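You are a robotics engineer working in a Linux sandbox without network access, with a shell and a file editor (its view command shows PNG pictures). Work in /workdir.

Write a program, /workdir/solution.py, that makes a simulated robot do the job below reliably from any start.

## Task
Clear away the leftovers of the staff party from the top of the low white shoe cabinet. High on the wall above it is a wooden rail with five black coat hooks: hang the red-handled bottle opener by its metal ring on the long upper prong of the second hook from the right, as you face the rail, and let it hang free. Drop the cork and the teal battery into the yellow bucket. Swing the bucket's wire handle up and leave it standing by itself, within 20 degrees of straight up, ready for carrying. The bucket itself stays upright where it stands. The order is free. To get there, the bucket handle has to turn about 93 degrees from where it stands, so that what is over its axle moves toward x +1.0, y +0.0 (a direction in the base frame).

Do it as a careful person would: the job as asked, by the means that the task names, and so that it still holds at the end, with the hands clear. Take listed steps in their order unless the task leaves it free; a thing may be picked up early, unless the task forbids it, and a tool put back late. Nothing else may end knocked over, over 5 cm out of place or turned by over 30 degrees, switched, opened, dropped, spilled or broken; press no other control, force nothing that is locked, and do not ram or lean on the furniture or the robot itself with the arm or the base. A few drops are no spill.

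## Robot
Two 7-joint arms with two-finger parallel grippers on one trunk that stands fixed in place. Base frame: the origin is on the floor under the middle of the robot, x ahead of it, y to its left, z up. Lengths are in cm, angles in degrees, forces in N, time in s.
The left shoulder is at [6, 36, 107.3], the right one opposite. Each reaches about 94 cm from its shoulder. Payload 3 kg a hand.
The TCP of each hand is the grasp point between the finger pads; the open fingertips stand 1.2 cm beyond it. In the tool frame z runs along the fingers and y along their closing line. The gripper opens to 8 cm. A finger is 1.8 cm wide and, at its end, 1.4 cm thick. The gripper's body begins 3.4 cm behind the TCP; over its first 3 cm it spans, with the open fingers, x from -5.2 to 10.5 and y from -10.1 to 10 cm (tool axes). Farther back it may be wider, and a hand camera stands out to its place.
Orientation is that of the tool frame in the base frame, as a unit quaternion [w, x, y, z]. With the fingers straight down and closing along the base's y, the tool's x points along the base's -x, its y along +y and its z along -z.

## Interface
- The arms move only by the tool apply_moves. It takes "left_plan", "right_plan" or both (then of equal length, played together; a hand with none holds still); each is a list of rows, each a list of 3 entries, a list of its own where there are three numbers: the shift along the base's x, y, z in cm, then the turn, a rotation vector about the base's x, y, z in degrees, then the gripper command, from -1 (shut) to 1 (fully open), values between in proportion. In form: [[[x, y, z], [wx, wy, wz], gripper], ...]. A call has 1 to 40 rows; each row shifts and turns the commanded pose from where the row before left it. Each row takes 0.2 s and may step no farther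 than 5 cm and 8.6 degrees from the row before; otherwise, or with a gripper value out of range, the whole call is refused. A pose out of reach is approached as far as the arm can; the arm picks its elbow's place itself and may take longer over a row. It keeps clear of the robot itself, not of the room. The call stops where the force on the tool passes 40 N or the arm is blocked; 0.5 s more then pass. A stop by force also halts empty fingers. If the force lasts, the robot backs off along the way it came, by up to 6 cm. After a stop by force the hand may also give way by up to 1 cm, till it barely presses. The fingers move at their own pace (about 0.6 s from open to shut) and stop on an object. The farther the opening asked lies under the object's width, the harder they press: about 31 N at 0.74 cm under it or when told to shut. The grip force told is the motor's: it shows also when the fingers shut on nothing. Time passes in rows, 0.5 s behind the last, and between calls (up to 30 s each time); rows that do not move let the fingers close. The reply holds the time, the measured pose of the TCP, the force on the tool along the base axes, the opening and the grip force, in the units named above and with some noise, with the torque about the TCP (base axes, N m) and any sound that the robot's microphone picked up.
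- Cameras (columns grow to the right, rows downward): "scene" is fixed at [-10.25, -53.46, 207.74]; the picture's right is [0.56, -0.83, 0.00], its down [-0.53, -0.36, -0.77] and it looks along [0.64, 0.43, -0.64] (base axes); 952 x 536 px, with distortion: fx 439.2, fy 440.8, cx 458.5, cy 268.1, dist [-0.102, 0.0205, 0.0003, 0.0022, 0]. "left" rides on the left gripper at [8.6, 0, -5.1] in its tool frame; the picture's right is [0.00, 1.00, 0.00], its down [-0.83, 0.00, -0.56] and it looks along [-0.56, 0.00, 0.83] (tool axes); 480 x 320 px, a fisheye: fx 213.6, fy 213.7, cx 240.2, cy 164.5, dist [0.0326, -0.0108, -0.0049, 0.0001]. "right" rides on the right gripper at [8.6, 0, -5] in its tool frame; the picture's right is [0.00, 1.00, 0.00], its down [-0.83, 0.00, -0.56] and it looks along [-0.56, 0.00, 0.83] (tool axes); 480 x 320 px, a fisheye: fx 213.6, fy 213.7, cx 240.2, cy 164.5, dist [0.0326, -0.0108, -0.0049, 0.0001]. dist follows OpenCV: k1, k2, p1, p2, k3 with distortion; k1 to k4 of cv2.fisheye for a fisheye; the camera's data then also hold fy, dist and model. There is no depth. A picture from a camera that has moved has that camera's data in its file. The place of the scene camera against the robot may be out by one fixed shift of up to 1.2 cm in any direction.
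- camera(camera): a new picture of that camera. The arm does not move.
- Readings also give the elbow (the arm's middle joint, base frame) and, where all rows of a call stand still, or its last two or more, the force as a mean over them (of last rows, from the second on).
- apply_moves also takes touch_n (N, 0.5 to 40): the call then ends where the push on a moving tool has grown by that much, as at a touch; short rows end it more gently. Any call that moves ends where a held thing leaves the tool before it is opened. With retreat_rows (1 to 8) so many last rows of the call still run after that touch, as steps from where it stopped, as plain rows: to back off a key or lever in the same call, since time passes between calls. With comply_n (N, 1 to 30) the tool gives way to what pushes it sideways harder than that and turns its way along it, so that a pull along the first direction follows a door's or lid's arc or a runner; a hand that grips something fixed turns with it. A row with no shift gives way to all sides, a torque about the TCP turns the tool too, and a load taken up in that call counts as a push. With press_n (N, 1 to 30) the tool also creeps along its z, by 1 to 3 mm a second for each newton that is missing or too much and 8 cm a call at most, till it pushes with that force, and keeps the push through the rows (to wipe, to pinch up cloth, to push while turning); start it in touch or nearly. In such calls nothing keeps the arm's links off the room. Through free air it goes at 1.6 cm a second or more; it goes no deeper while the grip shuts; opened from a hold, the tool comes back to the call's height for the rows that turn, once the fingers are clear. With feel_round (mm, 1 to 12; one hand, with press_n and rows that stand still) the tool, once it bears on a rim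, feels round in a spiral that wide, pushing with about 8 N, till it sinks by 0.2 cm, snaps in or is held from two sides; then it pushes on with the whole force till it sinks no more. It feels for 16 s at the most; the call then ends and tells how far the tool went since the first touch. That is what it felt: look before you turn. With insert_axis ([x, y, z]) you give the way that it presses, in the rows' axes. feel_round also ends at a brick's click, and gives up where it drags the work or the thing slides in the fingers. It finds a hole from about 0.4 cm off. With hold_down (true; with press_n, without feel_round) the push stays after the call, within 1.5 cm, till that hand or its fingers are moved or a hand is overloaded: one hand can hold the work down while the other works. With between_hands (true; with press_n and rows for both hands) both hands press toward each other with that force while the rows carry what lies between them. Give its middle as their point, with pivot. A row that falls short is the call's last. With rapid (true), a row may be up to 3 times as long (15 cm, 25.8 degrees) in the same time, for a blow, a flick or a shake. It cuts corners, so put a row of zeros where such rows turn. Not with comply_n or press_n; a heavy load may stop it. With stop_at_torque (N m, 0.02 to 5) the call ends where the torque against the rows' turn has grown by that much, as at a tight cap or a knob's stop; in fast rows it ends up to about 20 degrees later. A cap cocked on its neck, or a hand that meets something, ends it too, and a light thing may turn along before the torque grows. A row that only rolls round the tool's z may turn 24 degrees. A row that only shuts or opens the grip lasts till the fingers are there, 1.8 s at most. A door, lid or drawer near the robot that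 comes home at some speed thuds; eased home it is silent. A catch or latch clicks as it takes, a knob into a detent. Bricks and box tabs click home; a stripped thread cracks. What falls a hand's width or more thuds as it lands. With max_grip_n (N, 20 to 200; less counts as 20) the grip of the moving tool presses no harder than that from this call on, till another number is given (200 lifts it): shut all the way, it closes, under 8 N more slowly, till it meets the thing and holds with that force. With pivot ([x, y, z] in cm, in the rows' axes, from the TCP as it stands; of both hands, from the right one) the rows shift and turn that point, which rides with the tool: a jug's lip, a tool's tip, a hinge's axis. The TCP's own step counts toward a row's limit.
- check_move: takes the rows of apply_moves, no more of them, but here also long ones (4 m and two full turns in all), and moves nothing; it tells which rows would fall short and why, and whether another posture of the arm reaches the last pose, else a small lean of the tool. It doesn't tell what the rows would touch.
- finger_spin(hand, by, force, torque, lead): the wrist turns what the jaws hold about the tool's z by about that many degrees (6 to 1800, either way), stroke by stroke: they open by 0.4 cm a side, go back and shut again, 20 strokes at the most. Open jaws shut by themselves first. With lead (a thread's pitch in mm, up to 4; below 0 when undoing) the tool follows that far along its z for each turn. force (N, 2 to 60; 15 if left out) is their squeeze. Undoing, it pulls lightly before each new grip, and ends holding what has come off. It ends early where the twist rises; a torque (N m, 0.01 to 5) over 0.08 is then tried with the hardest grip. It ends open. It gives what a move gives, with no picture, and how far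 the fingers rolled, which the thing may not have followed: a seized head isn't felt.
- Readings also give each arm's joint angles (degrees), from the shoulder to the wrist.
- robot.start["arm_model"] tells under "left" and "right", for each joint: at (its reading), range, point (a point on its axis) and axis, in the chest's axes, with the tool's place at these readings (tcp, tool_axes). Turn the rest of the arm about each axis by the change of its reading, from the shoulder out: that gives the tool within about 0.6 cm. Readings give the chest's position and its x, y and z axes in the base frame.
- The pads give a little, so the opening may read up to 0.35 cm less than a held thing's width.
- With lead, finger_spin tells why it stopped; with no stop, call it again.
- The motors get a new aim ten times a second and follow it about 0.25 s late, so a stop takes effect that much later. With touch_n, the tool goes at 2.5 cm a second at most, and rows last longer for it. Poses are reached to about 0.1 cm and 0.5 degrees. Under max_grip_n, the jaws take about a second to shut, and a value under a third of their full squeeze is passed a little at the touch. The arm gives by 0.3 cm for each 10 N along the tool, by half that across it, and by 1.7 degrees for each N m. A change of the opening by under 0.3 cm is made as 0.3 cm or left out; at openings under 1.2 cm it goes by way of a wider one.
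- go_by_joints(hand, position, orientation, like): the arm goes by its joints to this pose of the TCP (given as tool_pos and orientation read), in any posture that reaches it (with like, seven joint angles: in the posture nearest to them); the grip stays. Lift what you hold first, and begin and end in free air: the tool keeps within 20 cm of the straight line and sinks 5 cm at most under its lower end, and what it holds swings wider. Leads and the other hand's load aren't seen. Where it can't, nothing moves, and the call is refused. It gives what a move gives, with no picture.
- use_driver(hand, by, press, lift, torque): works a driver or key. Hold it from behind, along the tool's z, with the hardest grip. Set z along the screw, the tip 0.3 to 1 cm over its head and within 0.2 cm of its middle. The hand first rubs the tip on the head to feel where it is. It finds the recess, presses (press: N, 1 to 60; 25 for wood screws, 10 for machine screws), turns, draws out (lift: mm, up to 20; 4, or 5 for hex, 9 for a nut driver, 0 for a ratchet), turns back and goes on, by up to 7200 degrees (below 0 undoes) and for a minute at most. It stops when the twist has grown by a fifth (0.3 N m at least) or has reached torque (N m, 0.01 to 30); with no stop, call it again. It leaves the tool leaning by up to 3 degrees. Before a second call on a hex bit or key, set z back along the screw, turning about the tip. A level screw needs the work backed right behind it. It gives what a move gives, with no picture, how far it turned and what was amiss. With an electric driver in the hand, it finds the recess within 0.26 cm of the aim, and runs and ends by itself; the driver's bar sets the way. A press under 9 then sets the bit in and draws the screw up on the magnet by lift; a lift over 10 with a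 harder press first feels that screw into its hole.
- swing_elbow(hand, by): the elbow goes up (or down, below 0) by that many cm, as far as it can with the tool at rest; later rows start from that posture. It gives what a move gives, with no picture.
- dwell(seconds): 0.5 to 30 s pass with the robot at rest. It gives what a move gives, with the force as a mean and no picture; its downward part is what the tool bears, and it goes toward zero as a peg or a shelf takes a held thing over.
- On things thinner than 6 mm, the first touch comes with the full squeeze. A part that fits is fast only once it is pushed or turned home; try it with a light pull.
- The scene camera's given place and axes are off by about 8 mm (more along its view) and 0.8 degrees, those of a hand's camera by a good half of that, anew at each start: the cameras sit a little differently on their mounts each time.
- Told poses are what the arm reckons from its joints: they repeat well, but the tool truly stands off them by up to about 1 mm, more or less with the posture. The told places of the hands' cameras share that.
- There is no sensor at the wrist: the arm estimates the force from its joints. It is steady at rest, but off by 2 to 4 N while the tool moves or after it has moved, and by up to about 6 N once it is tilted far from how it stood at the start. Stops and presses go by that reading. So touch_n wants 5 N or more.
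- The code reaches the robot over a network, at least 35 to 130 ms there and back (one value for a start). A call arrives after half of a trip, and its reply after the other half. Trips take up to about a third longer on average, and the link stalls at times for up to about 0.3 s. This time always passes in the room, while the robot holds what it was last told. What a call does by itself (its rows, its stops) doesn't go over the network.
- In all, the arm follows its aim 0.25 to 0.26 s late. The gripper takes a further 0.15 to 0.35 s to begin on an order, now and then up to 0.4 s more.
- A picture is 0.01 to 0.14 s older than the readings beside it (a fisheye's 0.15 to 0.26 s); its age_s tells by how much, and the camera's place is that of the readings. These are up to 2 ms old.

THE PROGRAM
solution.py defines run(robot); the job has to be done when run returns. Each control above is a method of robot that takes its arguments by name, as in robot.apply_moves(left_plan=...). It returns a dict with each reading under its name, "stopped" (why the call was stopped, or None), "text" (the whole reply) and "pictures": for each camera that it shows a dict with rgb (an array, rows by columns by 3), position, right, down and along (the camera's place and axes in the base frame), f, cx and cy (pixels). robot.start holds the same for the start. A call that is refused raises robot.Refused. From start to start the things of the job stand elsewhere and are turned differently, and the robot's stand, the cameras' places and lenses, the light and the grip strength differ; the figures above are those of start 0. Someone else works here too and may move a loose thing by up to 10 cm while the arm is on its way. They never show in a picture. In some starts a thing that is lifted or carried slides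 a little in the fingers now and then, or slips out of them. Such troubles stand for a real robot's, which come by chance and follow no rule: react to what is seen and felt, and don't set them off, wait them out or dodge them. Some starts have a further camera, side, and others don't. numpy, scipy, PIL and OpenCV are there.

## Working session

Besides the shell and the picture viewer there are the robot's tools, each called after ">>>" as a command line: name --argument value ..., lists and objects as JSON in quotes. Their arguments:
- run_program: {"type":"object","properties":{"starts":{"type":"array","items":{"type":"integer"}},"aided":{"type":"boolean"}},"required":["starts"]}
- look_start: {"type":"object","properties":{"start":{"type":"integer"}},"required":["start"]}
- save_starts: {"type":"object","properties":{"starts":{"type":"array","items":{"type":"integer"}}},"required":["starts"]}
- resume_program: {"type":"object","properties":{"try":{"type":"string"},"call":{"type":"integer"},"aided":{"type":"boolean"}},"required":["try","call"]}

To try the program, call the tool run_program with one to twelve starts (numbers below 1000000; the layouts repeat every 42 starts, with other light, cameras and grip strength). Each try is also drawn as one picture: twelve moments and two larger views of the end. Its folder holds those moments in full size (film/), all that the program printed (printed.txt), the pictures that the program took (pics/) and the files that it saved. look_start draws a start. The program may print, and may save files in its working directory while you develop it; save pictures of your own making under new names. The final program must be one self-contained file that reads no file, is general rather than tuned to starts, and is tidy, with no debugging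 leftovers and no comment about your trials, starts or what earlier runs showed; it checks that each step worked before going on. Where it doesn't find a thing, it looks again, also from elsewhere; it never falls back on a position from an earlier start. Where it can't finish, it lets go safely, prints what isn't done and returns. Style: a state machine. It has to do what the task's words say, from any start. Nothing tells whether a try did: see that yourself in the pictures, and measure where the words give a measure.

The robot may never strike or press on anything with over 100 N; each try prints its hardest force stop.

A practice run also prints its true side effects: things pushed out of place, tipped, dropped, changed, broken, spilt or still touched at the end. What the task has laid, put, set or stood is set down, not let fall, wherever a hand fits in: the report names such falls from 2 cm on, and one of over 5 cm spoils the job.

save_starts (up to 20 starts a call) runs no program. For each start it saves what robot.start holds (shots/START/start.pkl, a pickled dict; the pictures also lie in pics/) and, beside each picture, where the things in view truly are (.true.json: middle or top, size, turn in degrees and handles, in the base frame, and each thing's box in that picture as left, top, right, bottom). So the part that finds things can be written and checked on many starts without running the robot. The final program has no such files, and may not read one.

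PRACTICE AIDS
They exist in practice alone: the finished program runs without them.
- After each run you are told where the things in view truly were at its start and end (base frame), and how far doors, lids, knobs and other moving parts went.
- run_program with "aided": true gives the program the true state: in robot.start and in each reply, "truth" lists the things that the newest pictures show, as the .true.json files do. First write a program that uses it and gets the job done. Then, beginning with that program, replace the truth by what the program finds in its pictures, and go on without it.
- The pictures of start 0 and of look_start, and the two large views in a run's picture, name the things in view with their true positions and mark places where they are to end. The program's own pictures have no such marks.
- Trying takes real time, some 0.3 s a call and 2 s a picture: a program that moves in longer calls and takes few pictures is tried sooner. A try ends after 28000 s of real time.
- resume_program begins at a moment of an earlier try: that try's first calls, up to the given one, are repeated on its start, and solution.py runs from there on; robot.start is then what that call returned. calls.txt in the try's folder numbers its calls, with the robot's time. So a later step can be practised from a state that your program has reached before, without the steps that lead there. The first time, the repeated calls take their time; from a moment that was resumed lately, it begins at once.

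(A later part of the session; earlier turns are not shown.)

```bash
cd /workdir; ls; wc -l src/*.py dev/*.py; cat runs/014_start36/log.txt | cut -c1-220 | head -150
```

```text
__pycache__
dev
pics
runs
shots
solution.py
src
start0
    78 src/a_head.py
   135 src/b_arm.py
   104 src/c_room.py
   262 src/d_body.py
   461 src/e_see.py
   171 src/f_plans.py
   499 src/g_job.py
    23 dev/aid.py
    24 dev/bk.py
    12 dev/bk2.py
    46 dev/common.py
     4 dev/ed.py
    41 dev/exp1.py
    27 dev/fake.py
    21 dev/feas.py
    26 dev/kin.py
    65 dev/log.py
    12 dev/mont.py
    15 dev/rk.py
     9 dev/rt.py
    24 dev/s2.py
    35 dev/s3.py
    22 dev/s4.py
    12 dev/s5.py
    22 dev/s6.py
    13 dev/s7.py
    65 dev/sim.py
    11 dev/summ.py
    18 dev/sw.py
    19 dev/sw2.py
    19 dev/tv.py
    17 dev/tv2.py
    13 dev/tv3.py
    35 dev/tv4.py
    17 dev/tv5.py
     7 dev/tv6.py
     9 dev/tv7.py
    13 dev/tv8.py
     7 dev/tv9.py
    42 dev/xlib.py
  2455 total
[0|0s|cpu 1] orient None None
      bucket 2 ('err', array([-0.07, -0.07]))
      see battery 2 err [ 0.14 -0.54  0.  ] up 1.0
      see cork 2 err [-0.14 -0.46 -0.5 ] up 0.0
      see opener 2 err [-0.14 -0.4  -0.37] -1
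      room err [-0.17 -0.16] 0.0 ['battery', 'cork', 'opener']
[0|0s|cpu 2] survey None None
      bucket 2 ('err', array([ 0.73, -0.28]))
      see battery 2 err [ 0.39 -0.31  0.  ] up 1.0
      see cork 2 err [ 0.08 -0.35  0.05] up 1.0
      see opener 2 err [ 0.54 -0.27 -0.37] -0
      room err [ 0.36 -0.14] -0.0 ['battery', 'cork', 'opener']
[7|11s|cpu 4] locate battery right
      see battery 1 err [-0.08 -0.11  0.  ] up 1.0
      see battery 2 err [-0.01 -0.02  0.  ] up 1.0
      see battery 2 err [-0.01 -0.02  0.  ] up 1.0
      see cork 2 err [ 0.01 -0.09  0.05] up 1.0
      see opener 2 err [ 0.06 -0.09 -0.37] -1
[18|29s|cpu 7] reach battery right
      plan cylinder_grasps right None
      plan cylinder_grasps left None
[18|29s|cpu 7] put_off battery right
[18|29s|cpu 7] locate cork right
      see cork 1 err [-0.06 -0.11  0.05] up 1.0
      see cork 2 err [-0.02 -0.2   0.05] up 1.0
      see cork 2 err [-0.02 -0.2   0.05] up 1.0
      see opener 2 err [ 0.64  0.06 -0.37] -1
      see battery 2 err [ 0.19 -0.11  0.  ] up 1.0
[25|41s|cpu 9] reach cork right
      plan cylinder_grasps right ('0.9', [-123.3, 0.0, 2.8, 1.1, 0.3], [31, 75, 0, 86, -2, 21, -24])
      see cork 1 err [-0.07 -0.22  0.05] up 1.0
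[29|46s|cpu 10] grasp cork right
[33|54s|cpu 10] drop cork right
      plan dropping_places right ('1.9', [36.6, -5.3, 21.6, -170.0, 1.9, 1.0], [53, 73, -11, 56, 20, 30, -179])
      bucket 1 ('err', array([0.28, 0.05]))
[42|70s|cpu 12] check_bucket cork right
      bucket 1 ('err', array([0.15, 0.09]))
[45|73s|cpu 12] find_hook opener right
      tip [ -8.49 -13.82 170.09] [ 71.46  -4.11 170.09] right
[63|100s|cpu 17] locate opener right
      see opener 1 err [ 0.34 -0.09 -0.37] -1
      see opener 2 err [ 0.3  -0.02 -0.37] -1
      see opener 2 err [ 0.3  -0.02 -0.37] -1
      see battery 2 err [ 0.1  -0.06  0.  ] up 1.0
[74|115s|cpu 19] reach opener right
      plan opener_grasps right None
      plan opener_grasps right ('6.1', [-0.4, 0.0, -19.0, -1.0, 0.8], [24, 94, 1, 53, 8, 13, -14])
      plan opener_grasps left None
      see opener 1 err [ 0.51  0.27 -0.37] -1
[79|122s|cpu 21] grasp opener right
[83|130s|cpu 21] lay_down opener right
      plan laying_places right ('2.9', [-25.4, -27.3, 70.6], [52, 80, -16, 83, -30, 49, -30])
      stop: stopped in row 9 (right hand): the force on the tool changed by as much as was asked; the commanded pose now l [ 0.3 -2.4  2. ]
[89|142s|cpu 22] locate opener right
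      see opener 1 err [ 0.03 -0.09 -0.37] -0
      see opener 2 err [ 0.01 -0.03 -0.37] -0
      see opener 2 err [ 0.01 -0.03 -0.37] -0
      see battery 2 err [ 0.14 -0.12  0.  ] up 1.0
[96|152s|cpu 24] reach opener right
      plan opener_grasps right ('3.3', [-1.0, -0.0, 47.1, -5.6, 0.7], [55, 81, -19, 85, -26, 47, -33])
      see opener 1 err [ 0.02 -0.15 -0.37] -0
[100|157s|cpu 25] grasp opener right
[104|165s|cpu 25] rake opener right
      plan cylinder_grasps right None
      plan raking_poses right ('7.7', [-92.1, 25.9, 16.7, 46.4, -1.0, 5.6], [32, 90, 4, 52, 114, 20, 107])
      see battery 1 err [0.1  0.08 0.  ] up 1.0
      held [6.39 0.05 8.75] was [6.31 0.05 8.92] [-0.06  0.31 -0.29]
      see battery 1 err [0.09 0.04 0.  ] up 1.0
      held [6.35 0.01 8.79] was [6.39 0.05 8.75] [ 0.05  0.13 -0.08]
      plan cylinder_grasps right None
      plan raking_poses right ('6.4', [-90.2, 17.5, 19.7, 41.2, -1.0, 5.4], [28, 87, 7, 57, 123, 18, 104])
      see battery 1 err [0.18 0.1  0.  ] up 1.0
      held [ 6.36 -0.01  8.81] was [6.35 0.01 8.79] [ 0.07  0.13 -0.11]
      see battery 1 err [ 0.08 -0.01  0.  ] up 1.0
      held [6.37 0.02 8.64] was [ 6.36 -0.01  8.81] [-0.03  0.1  -0.09]
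      plan cylinder_grasps right None
      plan raking_poses right ('6.4', [-93.2, 11.9, 20.0, 9.8, -0.7, 5.7], [34, 87, -6, 73, -6, -13, -136])
rake: no clear way for the right arm
[125|206s|cpu 45] recover opener right
[126|221s|cpu 45] rake opener right
      plan cylinder_grasps right None
      plan raking_poses right ('6.4', [-93.6, 13.0, 19.4, 9.8, -0.8, 5.7], [34, 87, -6, 73, -7, -14, -137])
rake: no clear way for the right arm
[126|221s|cpu 56] recover opener right
[127|235s|cpu 56] rake opener right
      plan cylinder_grasps right None
      plan raking_poses right ('6.4', [-93.6, 13.0, 19.2, 4.4, -0.6, 5.6], [38, 87, -11, 72, -5, -11, -136])
rake: no clear way for the right arm
[127|235s|cpu 66] recover opener right
[128|247s|cpu 66] rake opener right
      plan cylinder_grasps right None
      plan raking_poses right ('6.4', [-94.3, 12.9, 21.6, 9.9, -0.5, 5.7], [32, 86, -4, 73, -7, -11, -137])
rake: no clear way for the right arm
[128|247s|cpu 77] recover opener right
[129|262s|cpu 78] lay_down opener right
      plan laying_places right ('3.1', [-25.2, -27.7, -180.0], [3, 75, 1, 92, 69, 50, 17])
      stop: stopped in row 8 (right hand): the force on the tool changed by as much as was asked; the commanded pose now l [ 0.7 -1.8  3. ]
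[136|274s|cpu 79] locate opener right
      see opener 1 err [ 0.06 -0.21 -0.37] -1
      see opener 2 err [-0.01 -0.13 -0.37] -1
      see opener 2 err [-0.01 -0.13 -0.37] -1
      see battery None (2)
[144|284s|cpu 81] reach opener right
      plan opener_grasps right ('3.5', [-1.0, 0.0, 46.3, -5.6, 0.7], [1, 74, 2, 93, 68, 48, 18])
      see opener 1 err [-0.02 -0.14 -0.27] 1
      plan opener_grasps right ('3.2', [-1.0, -0.0, 46.9, -5.6, 0.7], [2, 84, 2, 71, 52, 58, 30])
      see opener 1 err [-0.15 -0.07 -0.27] 2
[152|294s|cpu 83] grasp opener right
[156|302s|cpu 83] rake opener right
      plan cylinder_grasps right None
      plan raking_poses right ('6.2', [-91.2, 11.3, 18.5, 9.8, -0.8, 5.6], [39, 87, -12, 74, -5, -13, -138])
      see battery 1 err [ 0.08 -0.16  0.  ] up 1.0
      held [6.35 0.23 8.89] was [ 6.34 -0.01  9.03] [-0.09  0.11 -0.31]
      see battery 1 err [ 0.1  -0.11  0.  ] up 1.0
      held [6.39 0.2  8.89] was [6.35 0.23 8.89] [-0.02  0.01 -0.28]
      plan cylinder_grasps right None
      plan raking_poses right ('6.3', [-91.8, 12.8, 17.1, 8.9, -0.3, 5.6], [41, 84, -15, 81, 5, -15, -154])
      see battery 1 err [ 0.12 -0.11  0.  ] up 1.0
      held [6.51 0.2  9.15] was [6.39 0.2  8.89] [ 0.25 -0.02 -0.54]
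      see battery 1 err [ 0.05 -0.17  0.  ] up 1.0
      held [6.26 0.2  9.  ] was [6.51 0.2  9.15] [-0.03 -0.06 -0.39]
      plan cylinder_grasps right ('7.0', [180.0, -2.7, -39.3, 1.2, 0.7], [22, 98, -16, 45, -60, 4, 86])
      plan raking_poses right ('6.7', [-94.1, 14.7, 15.7, 10.1, -0.4, 5.6], [39, 84, -18, 87, 1, -20, -152])
      see battery 1 err [ 0.08 -0.16  0.  ] up 1.0
      held [6.58 0.21 9.16] was [6.26 0.2  9.  ] [ 0.29  0.03 -0.57]
      see battery 1 err [ 0.05 -0.11  0.  ] up 1.0
      held [6.31 0.22 8.72] was [6.58 0.21 9.16] [-0.14 -0.1  -0.18]
      plan cylinder_grasps right ('6.1', [180.0, 0.6, -39.0, 0.9, 0.6], [27, 97, -20, 59, 10, -10, 26])
      plan raking_poses right ('7.2', [-93.7, 13.2, 17.0, 3.1, -0.1, 5.6], [40, 83, -21, 90, 2, -20, -155])
      see battery 1 err [ 0.09 -0.19  0.  ] up 1.0
      held [6.57 0.27 8.77] was [6.31 0.22 8.72] [ 0.07 -0.1  -0.38]
      see battery 1 err [ 0.03 -0.2   0.  ] up 1.0
      held [6.29 0.2  8.82] was [6.57 0.27 8.77] [-0.11 -0.07 -0.24]
      plan cylinder_grasps right ('5.2', [180.0, 0.3, -39.5, 1.2, 0.4], [21, 96, -16, 62, 5, -14, 23])
      plan raking_poses right ('7.8', [-96.7, 14.3, 20.3, 3.4, -0.3, 5.8], [31, 79, -16, 94, -2, -19, -159])
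      see battery 1 err [ 0.08 -0.18  0.  ] up 1.0
      held [6.52 0.15 9.24] was [6.29 0.2  8.82] [ 0.24 -0.1  -0.64]
      see battery None (1)
      held [6.47 0.15 9.29] was [6.52 0.15 9.24] [ 0.21 -0.03 -0.68]
      plan cylinder_grasps right ('5.4', [180.0, 1.1, -39.3, 1.2, 0.5], [20, 96, -14, 62, 4, -15, 22])
      plan raking_poses right ('7.9', [-94.7, 12.5, 21.2, 3.7, -0.3, 5.7], [18, 75, -6, 95, -12, -18, -156])
      see battery None (1)
      held [6.28 0.18 8.9 ] was [6.47 0.15 9.29] [-0.09 -0.04 -0.2 ]
      see battery None (1)
      held [6.31 0.19 8.72] was [6.28 0.18 8.9 ] [-0.11 -0.03  0.04]
      plan cylinder_grasps right ('5.3', [-180.0, 0.4, -39.5, 1.1, 0.5], [21, 96, -15, 62, 6, -14, 21])
      plan raking_poses right ('8.0', [-95.2, 11.4, 21.7, 7.8, -0.2, 5.9], [27, 78, -13, 94, -1, -20, -159])
      see battery None (1)
      held [6.48 0.13 9.21] was [6.31 0.19 8.72] [ 0.11 -0.01 -0.73]
      plan cylinder_grasps right ('5.4', [180.0, -0.3, -39.6, 1.2, 0.5], [22, 96, -17, 62, 5, -14, 24])
```

```bash
cd /workdir; cat src/a_head.py src/b_arm.py src/c_room.py
```

```text
"""Clears the shoe cabinet: cork and battery into the bucket, opener on its hook, handle up.

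Lengths are in cm. The room frame has its origin on the floor under the middle of the
cabinet's back edge, u (x) pointing into the wall, v (y) to the left and z up.
"""
import collections
import itertools

import cv2
import numpy as np
from scipy.optimize import least_squares, minimize
from scipy.sparse.csgraph import dijkstra
from scipy.spatial.transform import Rotation

HANDS = ("right", "left")
UP = np.array([0.0, 0.0, 1.0])

# Sizes of the furniture and of the things.
TOP = 50.0                      # height of the cabinet's top
CABINET = (30.0, 75.0)          # depth and width of that top
WALL_GAP = 0.4                  # between the top's back edge and the wall
RIM_HEIGHT, RIM_RADIUS, FOOT_RADIUS = 26.5, 13.8, 10.6
BAIL_HEIGHT, BAIL_RADIUS, BAIL_REST = 24.5, 14.6, 93.0
PRONG_STANDOFF, PRONG_RADIUS, PRONG_SLOPE = 8.4, 0.38, 51.0     # of a hook's upper prong
CYLINDERS = {"battery": (1.3, 4.8), "cork": (1.2, 3.5)}     # radius, length
# The opener, along its length from its middle: the red handle's radii and the ring's opening.
HANDLE = ((-7.0, 0.4), (-6.3, 1.0), (-4.2, 1.15), (-1.0, 0.96), (1.85, 0.73))
RING, RING_BAR = 5.3, 0.29
RING_SIDE = ((2.9, 0.55), (3.55, 1.55), (4.0, 1.78), (6.0, 1.78), (6.5, 1.58), (6.71, 1.1), (6.71, 0.0))
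OPENER_HEIGHT, OPENER_SLOPE = 0.83, 4.2                         # as it lies, ring end down


# ---------------------------------------------------------------- geometry

def unit(v):
    v = np.asarray(v, float)
    return v / np.linalg.norm(v, axis=-1, keepdims=True)


def turn(axis, degrees):
    """Rotation matrix (or a stack of them) about an axis."""
    return Rotation.from_rotvec(np.radians(degrees)[..., None] * unit(axis)).as_matrix()


def heading(degrees):
    a = np.radians(degrees)
    return np.stack([np.cos(a), np.sin(a), np.zeros_like(a)], -1)


def bearing(v):
    return np.degrees(np.arctan2(v[1], v[0]))


def frame(z, x):
    """Axes (as columns) with this z, and with x as near to the given one as it can be."""
    z = unit(z)
    x = unit(x - z * np.sum(x * z, -1, keepdims=True))
    return np.stack([x, np.cross(z, x), np.broadcast_to(z, x.shape)], -1)


def grid(*axes):
    return np.array(list(itertools.product(*axes)), float)


def circle(radius, z=0.0, count=24):
    return radius * heading(np.linspace(0, 360, count, endpoint=False)) + z * UP


def box_distance(points, low, high):
    d = np.maximum(np.asarray(low) - points, points - np.asarray(high))
    return np.linalg.norm(np.maximum(d, 0), axis=-1) + np.minimum(d.max(-1), 0)


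def segment_distance(points, a, b):
    t = np.clip((points - a) @ (b - a) / ((b - a) @ (b - a)), 0, 1)
    return np.linalg.norm(points - a - t[..., None] * (b - a), axis=-1)


# ---------------------------------------------------------------- arm model

# Balls that cover the right arm: link, place from the shoulder with all joints at zero,
# radius. The left arm is its mirror image.
LINK_BALLS = np.array([
    (1, 0, 7, 0, 6.5), (1, 0, -7, 0, 6.5), (1, 0, 0, 12, 6.5), (1, 0, 0, 18, 6.0),
    (2, 0, 0, 23, 6.0), (2, 4, 4, 28, 5.8), (2, 8.2, 5.8, 31.6, 5.6),
    (3, 8.2, -5.8, 31.6, 5.6), (3, 8.2, 0, 31.6, 5.6), (3, 4, -4, 36, 5.8), (3, 0, 0, 41, 6.0),
    (4, 0, 0, 46, 5.8), (4, 0, 3.5, 51, 5.0), (4, 0, 7.5, 56, 3.6), (4, 0, 8.5, 60, 3.6),
    (4, 0, 8.5, 64, 3.8), (4, 0, 8, 70, 5.0), (4, 0, 3.5, 70, 5.0),
    (5, 0, 0, 70, 5.0), (5, -4.5, 0, 70, 5.0), (5, -8.8, 0, 65.5, 5.0), (5, -8.8, 0, 71, 5.0),
    (6, -8.8, 0, 77, 4.8), (6, -8.8, 6.3, 78.3, 2.8), (6, -8.8, -6.3, 78.3, 2.8)])
SHOULDER_BALLS, WRIST_BALL = 2, 16      # the balls that stay in place; the first of the wrist
HAND_BULK = np.array([(0, -6, -7, 6), (0, 6, -7, 6), (0, 0, -2, 6), (8, 0, -6, 5), (6, 0, 3, 6)])
FINGER_BALLS = 20


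def hand_balls(opening):
    """Balls (x, y, z, radius) that cover the gripper, in tool axes; the fingers come first."""
    half = opening / 2
    fingers = [(x, side * (half + y), z, 0.3) for side in (-1, 1) for x in (-0.6, 0.6)
               for y, z in ((0.3, 0.9), (1.1, 0.9), (0.3, -0.4), (1.2, -0.4), (2.3, -2.4))]
    body = [(x, y, z, 1.0) for x, z in ((-1.1, -4.4), (1.1, -4.4), (-1.6, -7.5), (1.6, -7.5),
                                        (-1.8, -10.8), (1.8, -10.8))
            for y in np.linspace(-9.2, 9.2, 9)]
    block = [(-4.4, y, z, 0.9) for y in (-1.2, 1.2) for z in (-5.2, -8.0)]
    camera = [(9.3, 0, -6.4, 2.1), (6.5, 0, -8.0, 1.0), (4.0, 0, -9.0, 1.2)]
    return np.array(fingers + body + block + camera)


class Arm:
    """Kinematics of one arm; every method takes a stack of postures (radians)."""

    def __init__(self, start, hand):
        model = start["arm_model"][hand]
        chest, origin = np.array(start["chest axes"]).T, np.array(start["chest position"])
        self.low, self.high = np.radians(model["range"]).T + [[0.008], [-0.008]]
        self.home = np.radians(model["at"])
        self.points = np.array(model["point"]) @ chest.T + origin
        self.axes = unit(np.array(model["axis"]) @ chest.T)
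        self.tcp = chest @ model["tcp"] + origin
        self.tool = Rotation.from_matrix(chest @ np.array(model["tool_axes"]).T).as_matrix()
        self.shoulder = self.points[0]
        self.skew = np.array([np.cross(np.eye(3), axis) for axis in self.axes])
        straight = self.chain(np.zeros((1, 7)))
        self.ball_link = LINK_BALLS[:, 0].astype(int)
        places = (LINK_BALLS[:, 1:4] * [1, 1 if hand == "right" else -1, 1]) @ chest.T
        self.ball_place = [(self.shoulder + place - straight[i][1][0]) @ straight[i][0][0]
                           for i, place in zip(self.ball_link, places)]
        low = np.maximum(self.low, np.radians([-120, -60, -75, 35, -150, -30, -205]))
        high = np.minimum(self.high, np.radians([120, 95, 75, 155, 150, 130, 115]))
        self.seeds = np.random.default_rng(0).uniform(low, high, (30000, 7))
        self.seed_keys = self.key(*self.pose(self.seeds))

    def chain(self, q):
        """Rotation and shift of each link against the posture of the model."""
        angle = (q - self.home)[:, :, None, None]
        rot, shift, links = np.eye(3)[None], np.zeros((1, 3)), []
        for i, (point, k) in enumerate(zip(self.points, self.skew)):
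            joint = rot @ point + shift
            rot = rot @ (np.eye(3) + np.sin(angle[:, i]) * k + (1 - np.cos(angle[:, i])) * (k @ k))
            shift = joint - rot @ point
            links.append((rot, shift))
        return links

    def pose(self, q):
        rot, shift = self.chain(np.atleast_2d(q))[-1]
        return rot @ self.tcp + shift, rot @ self.tool

    def bulk(self, q):
        """Places and radii of the links' balls, followed by a few large ones for the gripper."""
        links = self.chain(np.atleast_2d(q))
        places = [links[i][0] @ place + links[i][1] for i, place in zip(self.ball_link, self.ball_place)]
        places += [links[-1][0] @ (self.tcp + self.tool @ ball[:3]) + links[-1][1] for ball in HAND_BULK]
        return np.stack(places, 1), np.r_[LINK_BALLS[:, 4], HAND_BULK[:, 3]]

    @staticmethod
    def key(p, rot):
        return np.hstack([p - 20 * rot[:, :, 2], 18 * rot[:, :, 2], 10 * rot[:, :, 0]])

    def shortfall(self, p, rot):
        """Quick estimate of how far the wrist would be beyond its reach (below 0: within)."""
        to_hand = p - 20.7 * rot[:, :, 2] - self.shoulder
        ahead = unit(to_hand * [1, 1, 0])
        # The upper arm cannot point far below the level, which shortens the reach downward.
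        from_elbow = to_hand - (30.0 * ahead - 12.8 * UP)
        low = from_elbow[:, 2] < -0.45 * np.sum(from_elbow * ahead, 1)
        to_hand = np.where(low[:, None], from_elbow, to_hand)
        along = np.sum(to_hand * rot[:, :, 2], 1)
        across = np.sqrt(np.maximum(np.sum(to_hand ** 2, 1) - along ** 2, 0))
        return np.hypot(along, across - 8.8) - np.where(low, 39.25, 71.85)

    def solve(self, p, rot, q, steps=40):
        """Postures for the poses, by damped least squares from q, and which are reached."""
        q = np.array(np.broadcast_to(q, (len(p), 7)))
        busy = np.arange(len(p))
        for _ in range(steps):
            links = self.chain(q[busy])
            tcp, tool = links[-1][0] @ self.tcp + links[-1][1], links[-1][0] @ self.tool
            twist = Rotation.from_matrix(rot[busy] @ tool.transpose(0, 2, 1)).as_rotvec()
            error = np.hstack([p[busy] - tcp, 20 * twist])
            size = np.linalg.norm(error, axis=1)
            axes = np.stack([r @ a for (r, _), a in zip(links, self.axes)], 1)
            joints = np.stack([r @ c + s for (r, s), c in zip(links, self.points)], 1)
            jac = np.concatenate([np.cross(axes, tcp[:, None] - joints), 20 * axes], 2)
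            normal = jac.transpose(0, 2, 1) @ jac + (0.3 + 2 * size)[:, None, None] * np.eye(6)
            step = (jac @ np.linalg.solve(normal, error[..., None]))[..., 0]
            step /= np.maximum(1, np.abs(step).max(1) / 0.4)[:, None]
            step, busy = step[size > 0.03], busy[size > 0.03]
            if not len(busy):
                break
            q[busy] = np.clip(q[busy] + step, self.low, self.high)
            q[busy, 3] = np.maximum(q[busy, 3], np.radians(32.5))
        return q, ~np.isin(np.arange(len(p)), busy)

    def postures(self, p, rot, near, count=5):
        """Several postures for each pose, one of them from near: the poses' indices and the postures."""
        keys = self.key(p, rot)
        gap = np.sum(self.seed_keys ** 2, 1) - 2 * keys @ self.seed_keys.T
        seeds = self.seeds[np.argpartition(gap, count, axis=1)[:, :count]]
        seeds = np.concatenate([seeds, near[:, None]], 1)
        index = np.repeat(np.arange(len(p)), count + 1)
        q, reached = self.solve(p[index], rot[index], seeds.reshape(-1, 7))
        return index[reached], q[reached]

    def awkwardness(self, q):
        """Cost of a posture: joints near their ends, arm stretched, elbow or wrist twisted."""
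        slack = np.degrees(np.minimum(q - self.low, self.high - q))
        d = np.degrees(q)
        return (np.sum(np.maximum(0, 1 - slack / 15) ** 2, 1) * 1.5
                + np.maximum(0, 1 - (d[:, 3] - 32) / 25) ** 2
                + 0.6 * (d[:, 2] / 90) ** 2 + 0.3 * (d[:, 4] / 90) ** 2
                + (np.maximum(0, -d[:, 1] - 30) / 30) ** 2)


# ---------------------------------------------------------------- room model

class Room:
    """The cabinet's place, as measured, and what the arms have to keep clear of."""

    # Boxes in the room frame.
    BOXES = {"cabinet": ((-30.5, -38, 0), (0, 38, TOP)), "drawer": ((-36, -10, 30), (-30, 10, 47)),
             "rail": ((-8.6, -37, 158), (1, 37, 171)), "key box": ((-42, 66.5, 127), (-7, 80, 169))}
    FREE = ((-150, -61, 0), (WALL_GAP, 74, 220))
    # Boxes in the base frame: the robot's platform and mast.
    OWN = (((-21, -49, 0), (19, 49, 75)), ((-32, -10, 75), (-5, 10, 172)))

    def __init__(self, x, y, yaw):
        self.settle(x, y, yaw)
        self.bucket = None              # middle of the bucket's foot
        self.bail_way = -self.ahead     # where the handle points when it lies level
        self.bail_angle = BAIL_REST     # from straight up, toward bail_way
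        self.things = {}                # name -> Thing that lies on the cabinet

    def settle(self, x, y, yaw):
        self.origin, self.yaw, self.axes = np.array([x, y, 0.0]), yaw, turn(UP, yaw)
        self.ahead, self.left = self.axes[:, 0], self.axes[:, 1]

    def local(self, points):
        return (points - self.origin) @ self.axes

    def place(self, local):
        return np.asarray(local, float) @ self.axes.T + self.origin

    def on_top(self, points, margin=0.0):
        u, v, _ = np.moveaxis(self.local(points), -1, 0)
        return (u < margin) & (u > -CABINET[0] - margin) & (np.abs(v) < CABINET[1] / 2 + margin)

    def bail_point(self, angle, radius=BAIL_RADIUS):
        a = np.radians(angle)[..., None]
        return self.bucket + BAIL_HEIGHT * UP + radius * (np.sin(a) * self.bail_way + np.cos(a) * UP)

    def distance(self, points, skip=()):
        """Distance from each point to the nearest obstacle; skip names what to leave out."""
        local = self.local(points)
        d = np.minimum(local - self.FREE[0], self.FREE[1] - local).min(-1)
        for name, box in self.BOXES.items():
            if name not in skip:
                d = np.minimum(d, box_distance(local, *box))
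        for box in self.OWN:
            d = np.minimum(d, box_distance(points, *box))
        for name, thing in self.things.items():
            if name not in skip:
                a, b, radius = thing.capsule()
                d = np.minimum(d, segment_distance(points, a, b) - radius)
        if self.bucket is None:
            return d
        off = points - self.bucket
        r = np.hypot(off[..., 0], off[..., 1])
        foot, rim = np.array([FOOT_RADIUS, 0]), np.array([RIM_RADIUS - 0.4, RIM_HEIGHT - 0.4])
        d = np.minimum(d, segment_distance(np.stack([r, off[..., 2]], -1), foot, rim) - 0.45)
        if "hollow" not in skip:
            d = np.where(r < FOOT_RADIUS + (rim - foot)[0] * off[..., 2] / rim[1],
                         np.minimum(d, off[..., 2] - RIM_HEIGHT), d)
        if "bail" not in skip:
            off = off - BAIL_HEIGHT * UP
            out = unit(self.bail_point(self.bail_angle) - self.bail_point(0, 0))
            axle = np.cross(UP, self.bail_way)
            a, b, c = off @ out, off @ axle, off @ np.cross(out, axle)
            flat = np.where(a > 0, np.hypot(a, b) - BAIL_RADIUS, np.hypot(a, np.abs(b) - BAIL_RADIUS))
            d = np.minimum(d, np.hypot(flat, c) - np.where(np.abs(b) < 7, 1.2, 0.6))
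        return d


class Thing:
    """A loose thing: the middle of its body and its axes (x along its length)."""

    def __init__(self, name, centre, axes):
        self.name, self.centre, self.axes = name, np.asarray(centre, float), axes
        self.along = axes[:, 0]

    def moved(self, p, rot):
        """From tool axes into the base frame, with the tool at this pose."""
        return Thing(self.name, p + rot @ self.centre, rot @ self.axes)

    def seen_from(self, p, rot):
        """From the base frame into the axes of the tool at this pose."""
        return Thing(self.name, (self.centre - p) @ rot, rot.T @ self.axes)

    def ring(self):
        return self.centre + RING * self.along

    def balls(self):
        """Balls (x, y, z, radius) that cover the thing."""
        if self.name == "opener":
            own = [(x, 0, 0, radius) for x, radius in HANDLE]
            own += [(x, side * y, 0, RING_BAR) for x, y in RING_SIDE[2:-1] for side in (-1, 1)]
        else:
            radius, length = CYLINDERS[self.name]
            own = [(x, 0, 0, radius) for x in (radius - length / 2, length / 2 - radius)]
        own = np.array(own)
        return np.column_stack([self.centre + own[:, :3] @ self.axes.T, own[:, 3]])

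    def capsule(self):
        radius, length = CYLINDERS.get(self.name, (1.7, 15.5))
        half = (length / 2 - 0.6 * radius) * self.along
        return self.centre - half, self.centre + half, radius
```

```bash
cd /workdir; cat src/d_body.py
```

```text
# ---------------------------------------------------------------- moving

# A pose (p, rot) of a family, its posture q and the posture from which it is approached.
Plan = collections.namedtuple("Plan", "cost hand values p rot q before")
EASY, BARRED = 5.0, 100.0       # costs up to which a pose leaves room for errors, from which it is ruled out


class Trouble(Exception):
    """A step did not go as planned; the state machine decides what comes next."""


class Body:
    """Plans and makes the arms' moves, and keeps the newest readings."""

    def __init__(self, robot):
        self.robot, self.readings = robot, dict(robot.start)
        self.arms = {hand: Arm(robot.start, hand) for hand in HANDS}
        self.opening = {hand: self.width(hand) for hand in HANDS}      # as last ordered
        self.hand = None        # the arm at work; the other one waits where it began
        self.held = None        # the Thing in its fingers, in tool axes
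        self.room = None
        self.random = np.random.default_rng(1)

    def width(self, hand):
        return self.readings[hand + "_width"]

    def force(self, hand):
        return np.array(self.readings[hand + "_ft_force"])

    def joints(self, hand):
        return np.radians(self.readings[hand + "_joint angles"])

    def pose(self, hand):
        w, x, y, z = self.readings[hand + "_orientation"]
        return np.array(self.readings[hand + "_tool_pos"]), Rotation.from_quat([x, y, z, w]).as_matrix()

    # -- planning

    def hand_clearance(self, hand, p, rot, opening=None, skip=()):
        """Clearance of the gripper and its load; fingers and load may pass a little nearer."""
        opening = self.width(hand) if opening is None else opening
        load = self.held.balls() if self.held and "load" not in skip else np.zeros((0, 4))
        balls = np.vstack([load, hand_balls(opening)])
        gap = self.room.distance(p[:, None] + balls[:, :3] @ rot.transpose(0, 2, 1), skip) - balls[:, 3]
        gap[:, :len(load) + FINGER_BALLS] += 0.35
        return gap.min(1)

    def arm_clearance(self, hand, q):
        """Clearance of the links from the room, and of links and gripper from the robot."""
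        arm, other = self.arms[hand], self.arms[HANDS[hand == HANDS[0]]]
        own, radii = arm.bulk(q)
        theirs, their_radii = other.bulk(other.home)
        links = slice(SHOULDER_BALLS, len(LINK_BALLS))
        gap = (self.room.distance(own[:, links]) - radii[links]).min(1)
        square = (np.sum(own ** 2, 2)[..., None] + np.sum(theirs[0] ** 2, 1) - 2 * own @ theirs[0].T)
        apart = np.sqrt(np.maximum(square, 0)) - radii[:, None] - their_radii
        column = segment_distance(own[:, WRIST_BALL:], arm.shoulder + 8 * UP, arm.shoulder - 33 * UP)
        folded = np.minimum(162 - np.degrees(q[:, 3]), 145 - np.degrees(q[:, 5]))
        return np.min([gap, apart.min((1, 2)) - 2, (column - radii[WRIST_BALL:]).min(1) - 13, folded], 0)

    def clearance(self, hand, q, opening=None, skip=()):
        return np.minimum(self.hand_clearance(hand, *self.arms[hand].pose(q), opening, skip),
                          self.arm_clearance(hand, q))

    def rate(self, hand, p, rot, cost, near, opening=None, skip=(), need=0.6, want=2.5, keep=60):
        """Postures for the most promising of the poses: their indices, postures and costs."""
        arm = self.arms[hand]

        def tightness(gap, need, want):
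            lack = np.clip((want - gap) / (want - need), 0, 1)
            return 3 * lack ** 2 + (gap < need) * (BARRED + 30 * (need - gap))

        short = arm.shortfall(p, rot)
        cost = cost + np.maximum(0, 1 + short / 2.5) ** 2
        index = np.flatnonzero(short < 0)
        index = index[np.argsort(cost[index])[:2500]]
        if not len(index):
            return []
        cost[index] += tightness(self.hand_clearance(hand, p[index], rot[index], opening, skip), need, want)
        index = index[np.argsort(cost[index])]
        allowed = index[keep:][cost[index[keep:]] < BARRED]
        index = np.r_[index[:keep], self.random.permutation(allowed)[:keep]]
        which, q = arm.postures(p[index], rot[index], near[index])
        if not len(which):
            return []
        total = (cost[index[which]] + tightness(self.arm_clearance(hand, q), need + 0.3, 5.0)
                 + arm.awkwardness(q) + 0.12 * np.linalg.norm(q - self.joints(hand), axis=1))
        return list(zip(index[which], q, total))

    def search(self, hand, make, low, high, approach=lambda plan: plan.q, count=5000, **rules):
        """The best pose of a family: make(values) gives positions, axes and costs.

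        Draws values between low and high, then again and again round the best ones. approach(plan)
        gives the posture to come from, or None to turn the pose down. Returns a Plan, or None.
        """
        low, high, found = np.array(low, float), np.array(high, float), []
        for stage, spread in enumerate((0.2, 0.12, 0.05, 0.1, 0.05, 0.03, 0.02)[:count]):
            if found:
                parents = [found[i] for i in self.random.integers(min(25, len(found)), size=700)]
                values = np.array([plan.values for plan in parents])
                values = np.clip(values + spread * (high - low) * self.random.normal(size=values.shape), low, high)
                near = np.array([plan.q for plan in parents]) + spread * self.random.normal(size=(700, 7))
            else:
                values = self.random.uniform(low, high, (count * (1 + stage), len(low)))
                near = np.tile(self.joints(hand), (len(values), 1))
            p, rot, cost = make(values)
            found += [Plan(total, hand, values[i], p[i], rot[i], q, None)
                      for i, q, total in self.rate(hand, p, rot, cost, near, **rules)]
            found.sort(key=lambda plan: plan.cost)
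            if stage >= 2 and not (found and EASY < found[0].cost < 3 * BARRED):
                break
        found = [plan for plan in found if plan.cost < BARRED]
        for rank in np.unique(np.geomspace(1, len(found), 70).astype(int)) if found else ():
            before = approach(found[rank - 1])
            if before is not None:
                return found[rank - 1]._replace(before=before)
        return None

    def search_both(self, *family, **rules):
        """The best Plan with either hand, or None; a change of hands has to be worth while."""
        first = self.hand or HANDS[0]
        plan = self.search(first, *family, **rules)
        if self.held or (plan and plan.cost < 2.5):
            return plan
        other = self.search(HANDS[first == HANDS[0]], *family, **rules)
        return other if other and (plan is None or other.cost + 1 < plan.cost) else plan

    def trace(self, hand, q, poses, opening=None, skip=(), need=0.4):
        """The posture after following the poses from q, or None if that is not clear."""
        arm, path = self.arms[hand], [q]
        for p, rot in poses:
            q, reached = arm.solve(p[None], rot[None], path[-1])
            if not reached[0] or np.abs(q[0] - path[-1]).max() > 0.6:
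                return None
            path.append(q[0])
        return path[-1] if self.clearance(hand, np.array(path[1:]), opening, skip).min() > need else None

    def back_off(self, plan, shifts, opening=None, skip=(), need=0.4):
        """The posture after the first of the straight shifts from the planned pose that is clear, or None."""
        for by in np.atleast_2d(shifts):
            q = self.trace(plan.hand, plan.q, line(plan.p, plan.rot, by), opening, skip, need)
            if q is not None:
                return q
        return None

    def waypoints(self, arm, ends, scatter):
        """Postures that withdraw from either end toward the shoulder, and others between those."""
        random, near = self.random, np.repeat(ends, 30, 0)
        p, rot = arm.pose(near)
        inward = unit(arm.shoulder - p) * random.uniform(0, 1, (60, 3)) * random.uniform(8, 50, (60, 1))
        near = arm.solve(p + inward, rot, near, 12)[0]
        share, homeward, spread = random.uniform(0, 1, (3, 600, 1))
        between = share * random.choice(near[:30], 600) + (1 - share) * random.choice(near[30:], 600)
        between += homeward ** 2 * (arm.home - between) * [0, 1, 1, 1, 1, 1, 0]
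        between[:, 3] += random.uniform(0, 0.6, 600)
        between += scatter * spread * random.normal(size=between.shape)
        return np.clip(np.vstack([near, between]), arm.low + 0.02, arm.high - 0.02)

    def route(self, hand, goal, skip=()):
        """Postures to pass on a short clear way to the goal; a load stays over the cabinet if it can."""
        arm, ends = self.arms[hand], np.array([self.joints(hand), goal])
        end_keys, end_gaps = arm.key(*arm.pose(ends)), self.clearance(hand, ends, skip=skip) - 0.35

        def survey(q):
            """Which postures are clear (near the ends less room will do), their keys and their weights."""
            p, rot = arm.pose(q)
            keys = arm.key(p, rot)
            need = (end_gaps + margin / 40 * np.linalg.norm(keys[:, None] - end_keys, axis=2)).min(1)
            astray = ~self.room.on_top(p, -4) & (self.held is not None)
            clear = self.clearance(hand, q, skip=skip) > np.minimum(need, margin)
            return clear, np.hstack([keys, 8 * q]), 1 + 1.5 * astray

        def length(a, b):
            clear, keys, weights = survey(np.linspace(a, b, 2 + int(np.abs(b - a).max() / 0.045)))
            return np.linalg.norm(np.diff(keys, axis=0), axis=1) @ weights[1:] + 8 if clear.all() else np.inf

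        for margin, scatter in ((4.0, 0.25), (3.0, 0.5), (2.0, 0.3), (1.5, 0.9)):
            if self.held is None and np.isfinite(length(*ends)):
                return ends
            # A road map, whose roads are checked only once a shortest way leads along them.
            stops = self.waypoints(arm, ends, scatter)
            stops = np.vstack([ends, stops[survey(stops)[0]][:150]])
            _, keys, weights = survey(stops)
            roads = np.linalg.norm(keys[:, None] - keys, axis=2)
            roads = roads * (1 + roads / 150) * (weights[:, None] + weights) / 2 + 8
            checked = np.zeros(roads.shape, bool)
            for _ in range(150):
                previous, path = dijkstra(roads, indices=1, return_predecessors=True)[1], [0]
                while previous[path[-1]] >= 0:
                    path.append(previous[path[-1]])
                legs = [(a, b) for a, b in zip(path, path[1:]) if not checked[a, b]]
                if not legs:
                    break
                for a, b in legs:
                    roads[a, b] = roads[b, a] = length(stops[a], stops[b])
                    checked[a, b] = checked[b, a] = True
            if not legs and path[-1] == 1:
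                return stops[path]
        raise Trouble("no clear way for the %s arm" % hand)

    # -- acting

    def call(self, control, **arguments):
        """Makes a call; returns why it was stopped, or None."""
        try:
            self.readings.update(control(**arguments))
        except self.robot.Refused as refusal:
            raise Trouble("a move was refused: %s" % refusal)
        return self.readings["stopped"]

    def travel(self, hand, goal, skip=()):
        """Takes the arm to a posture through free air, in short legs."""
        if self.hand not in (None, hand):
            self.park()
        stops, self.hand = self.route(hand, goal, skip), hand
        for a, b in zip(stops, stops[1:]):
            legs = int(np.ceil(np.max(np.abs(b - a) / [0.6, 0.5, 0.6, 0.6, 0.9, 0.7, 1.3])))
            for q in np.linspace(a, b, legs + 1)[1:]:
                p, rot = self.arms[hand].pose(q)
                stopped = self.call(self.robot.go_by_joints, hand=hand, position=p[0].tolist(),
                                    orientation=np.roll(Rotation.from_matrix(rot[0]).as_quat(), 1).tolist(),
                                    like=np.degrees(q).tolist())
                if stopped:
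                    raise Trouble(stopped)

    def park(self):
        if self.hand:
            self.travel(self.hand, self.arms[self.hand].home)
        self.hand = None

    def glide(self, hand, poses, step=2.5, **options):
        """Moves the tool along straight lines through the poses; returns why it was stopped."""
        rows, (p, rot) = [], self.pose(hand)
        for to_p, to_rot in poses:
            shift, twist = to_p - p, Rotation.from_matrix(to_rot @ rot.T).as_rotvec(degrees=True)
            count = 1 + int(max(np.linalg.norm(shift) / step, np.linalg.norm(twist) / min(8, 3 * step)))
            rows += [[(shift / count).tolist(), (twist / count).tolist(), self.opening[hand] / 4 - 1]] * count
            p, rot = to_p, to_rot
        for first in range(0, len(rows), 40):
            stopped = self.call(self.robot.apply_moves, **{hand + "_plan": rows[first:first + 40]}, **options)
            if stopped:
                return stopped
        return None

    def shift(self, hand, by, step=2.5, **options):
        p, rot = self.pose(hand)
        return self.glide(hand, [(p + by, rot)], step, **options)

    def grip(self, hand, opening):
        """Sets the fingers, waits for them and returns the opening that is read."""
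        self.opening[hand] = float(np.clip(opening, 0, 8))
        row = [[0, 0, 0], [0, 0, 0], self.opening[hand] / 4 - 1]
        self.call(self.robot.apply_moves, **{hand + "_plan": [row] * 3})
        return self.width(hand)


def line(p, rot, by, step=2.5):
    """Poses along a straight shift from p."""
    count = max(1, int(np.ceil(np.linalg.norm(by) / step)))
    return [(p + by * (i + 1) / count, rot) for i in range(count)]
```

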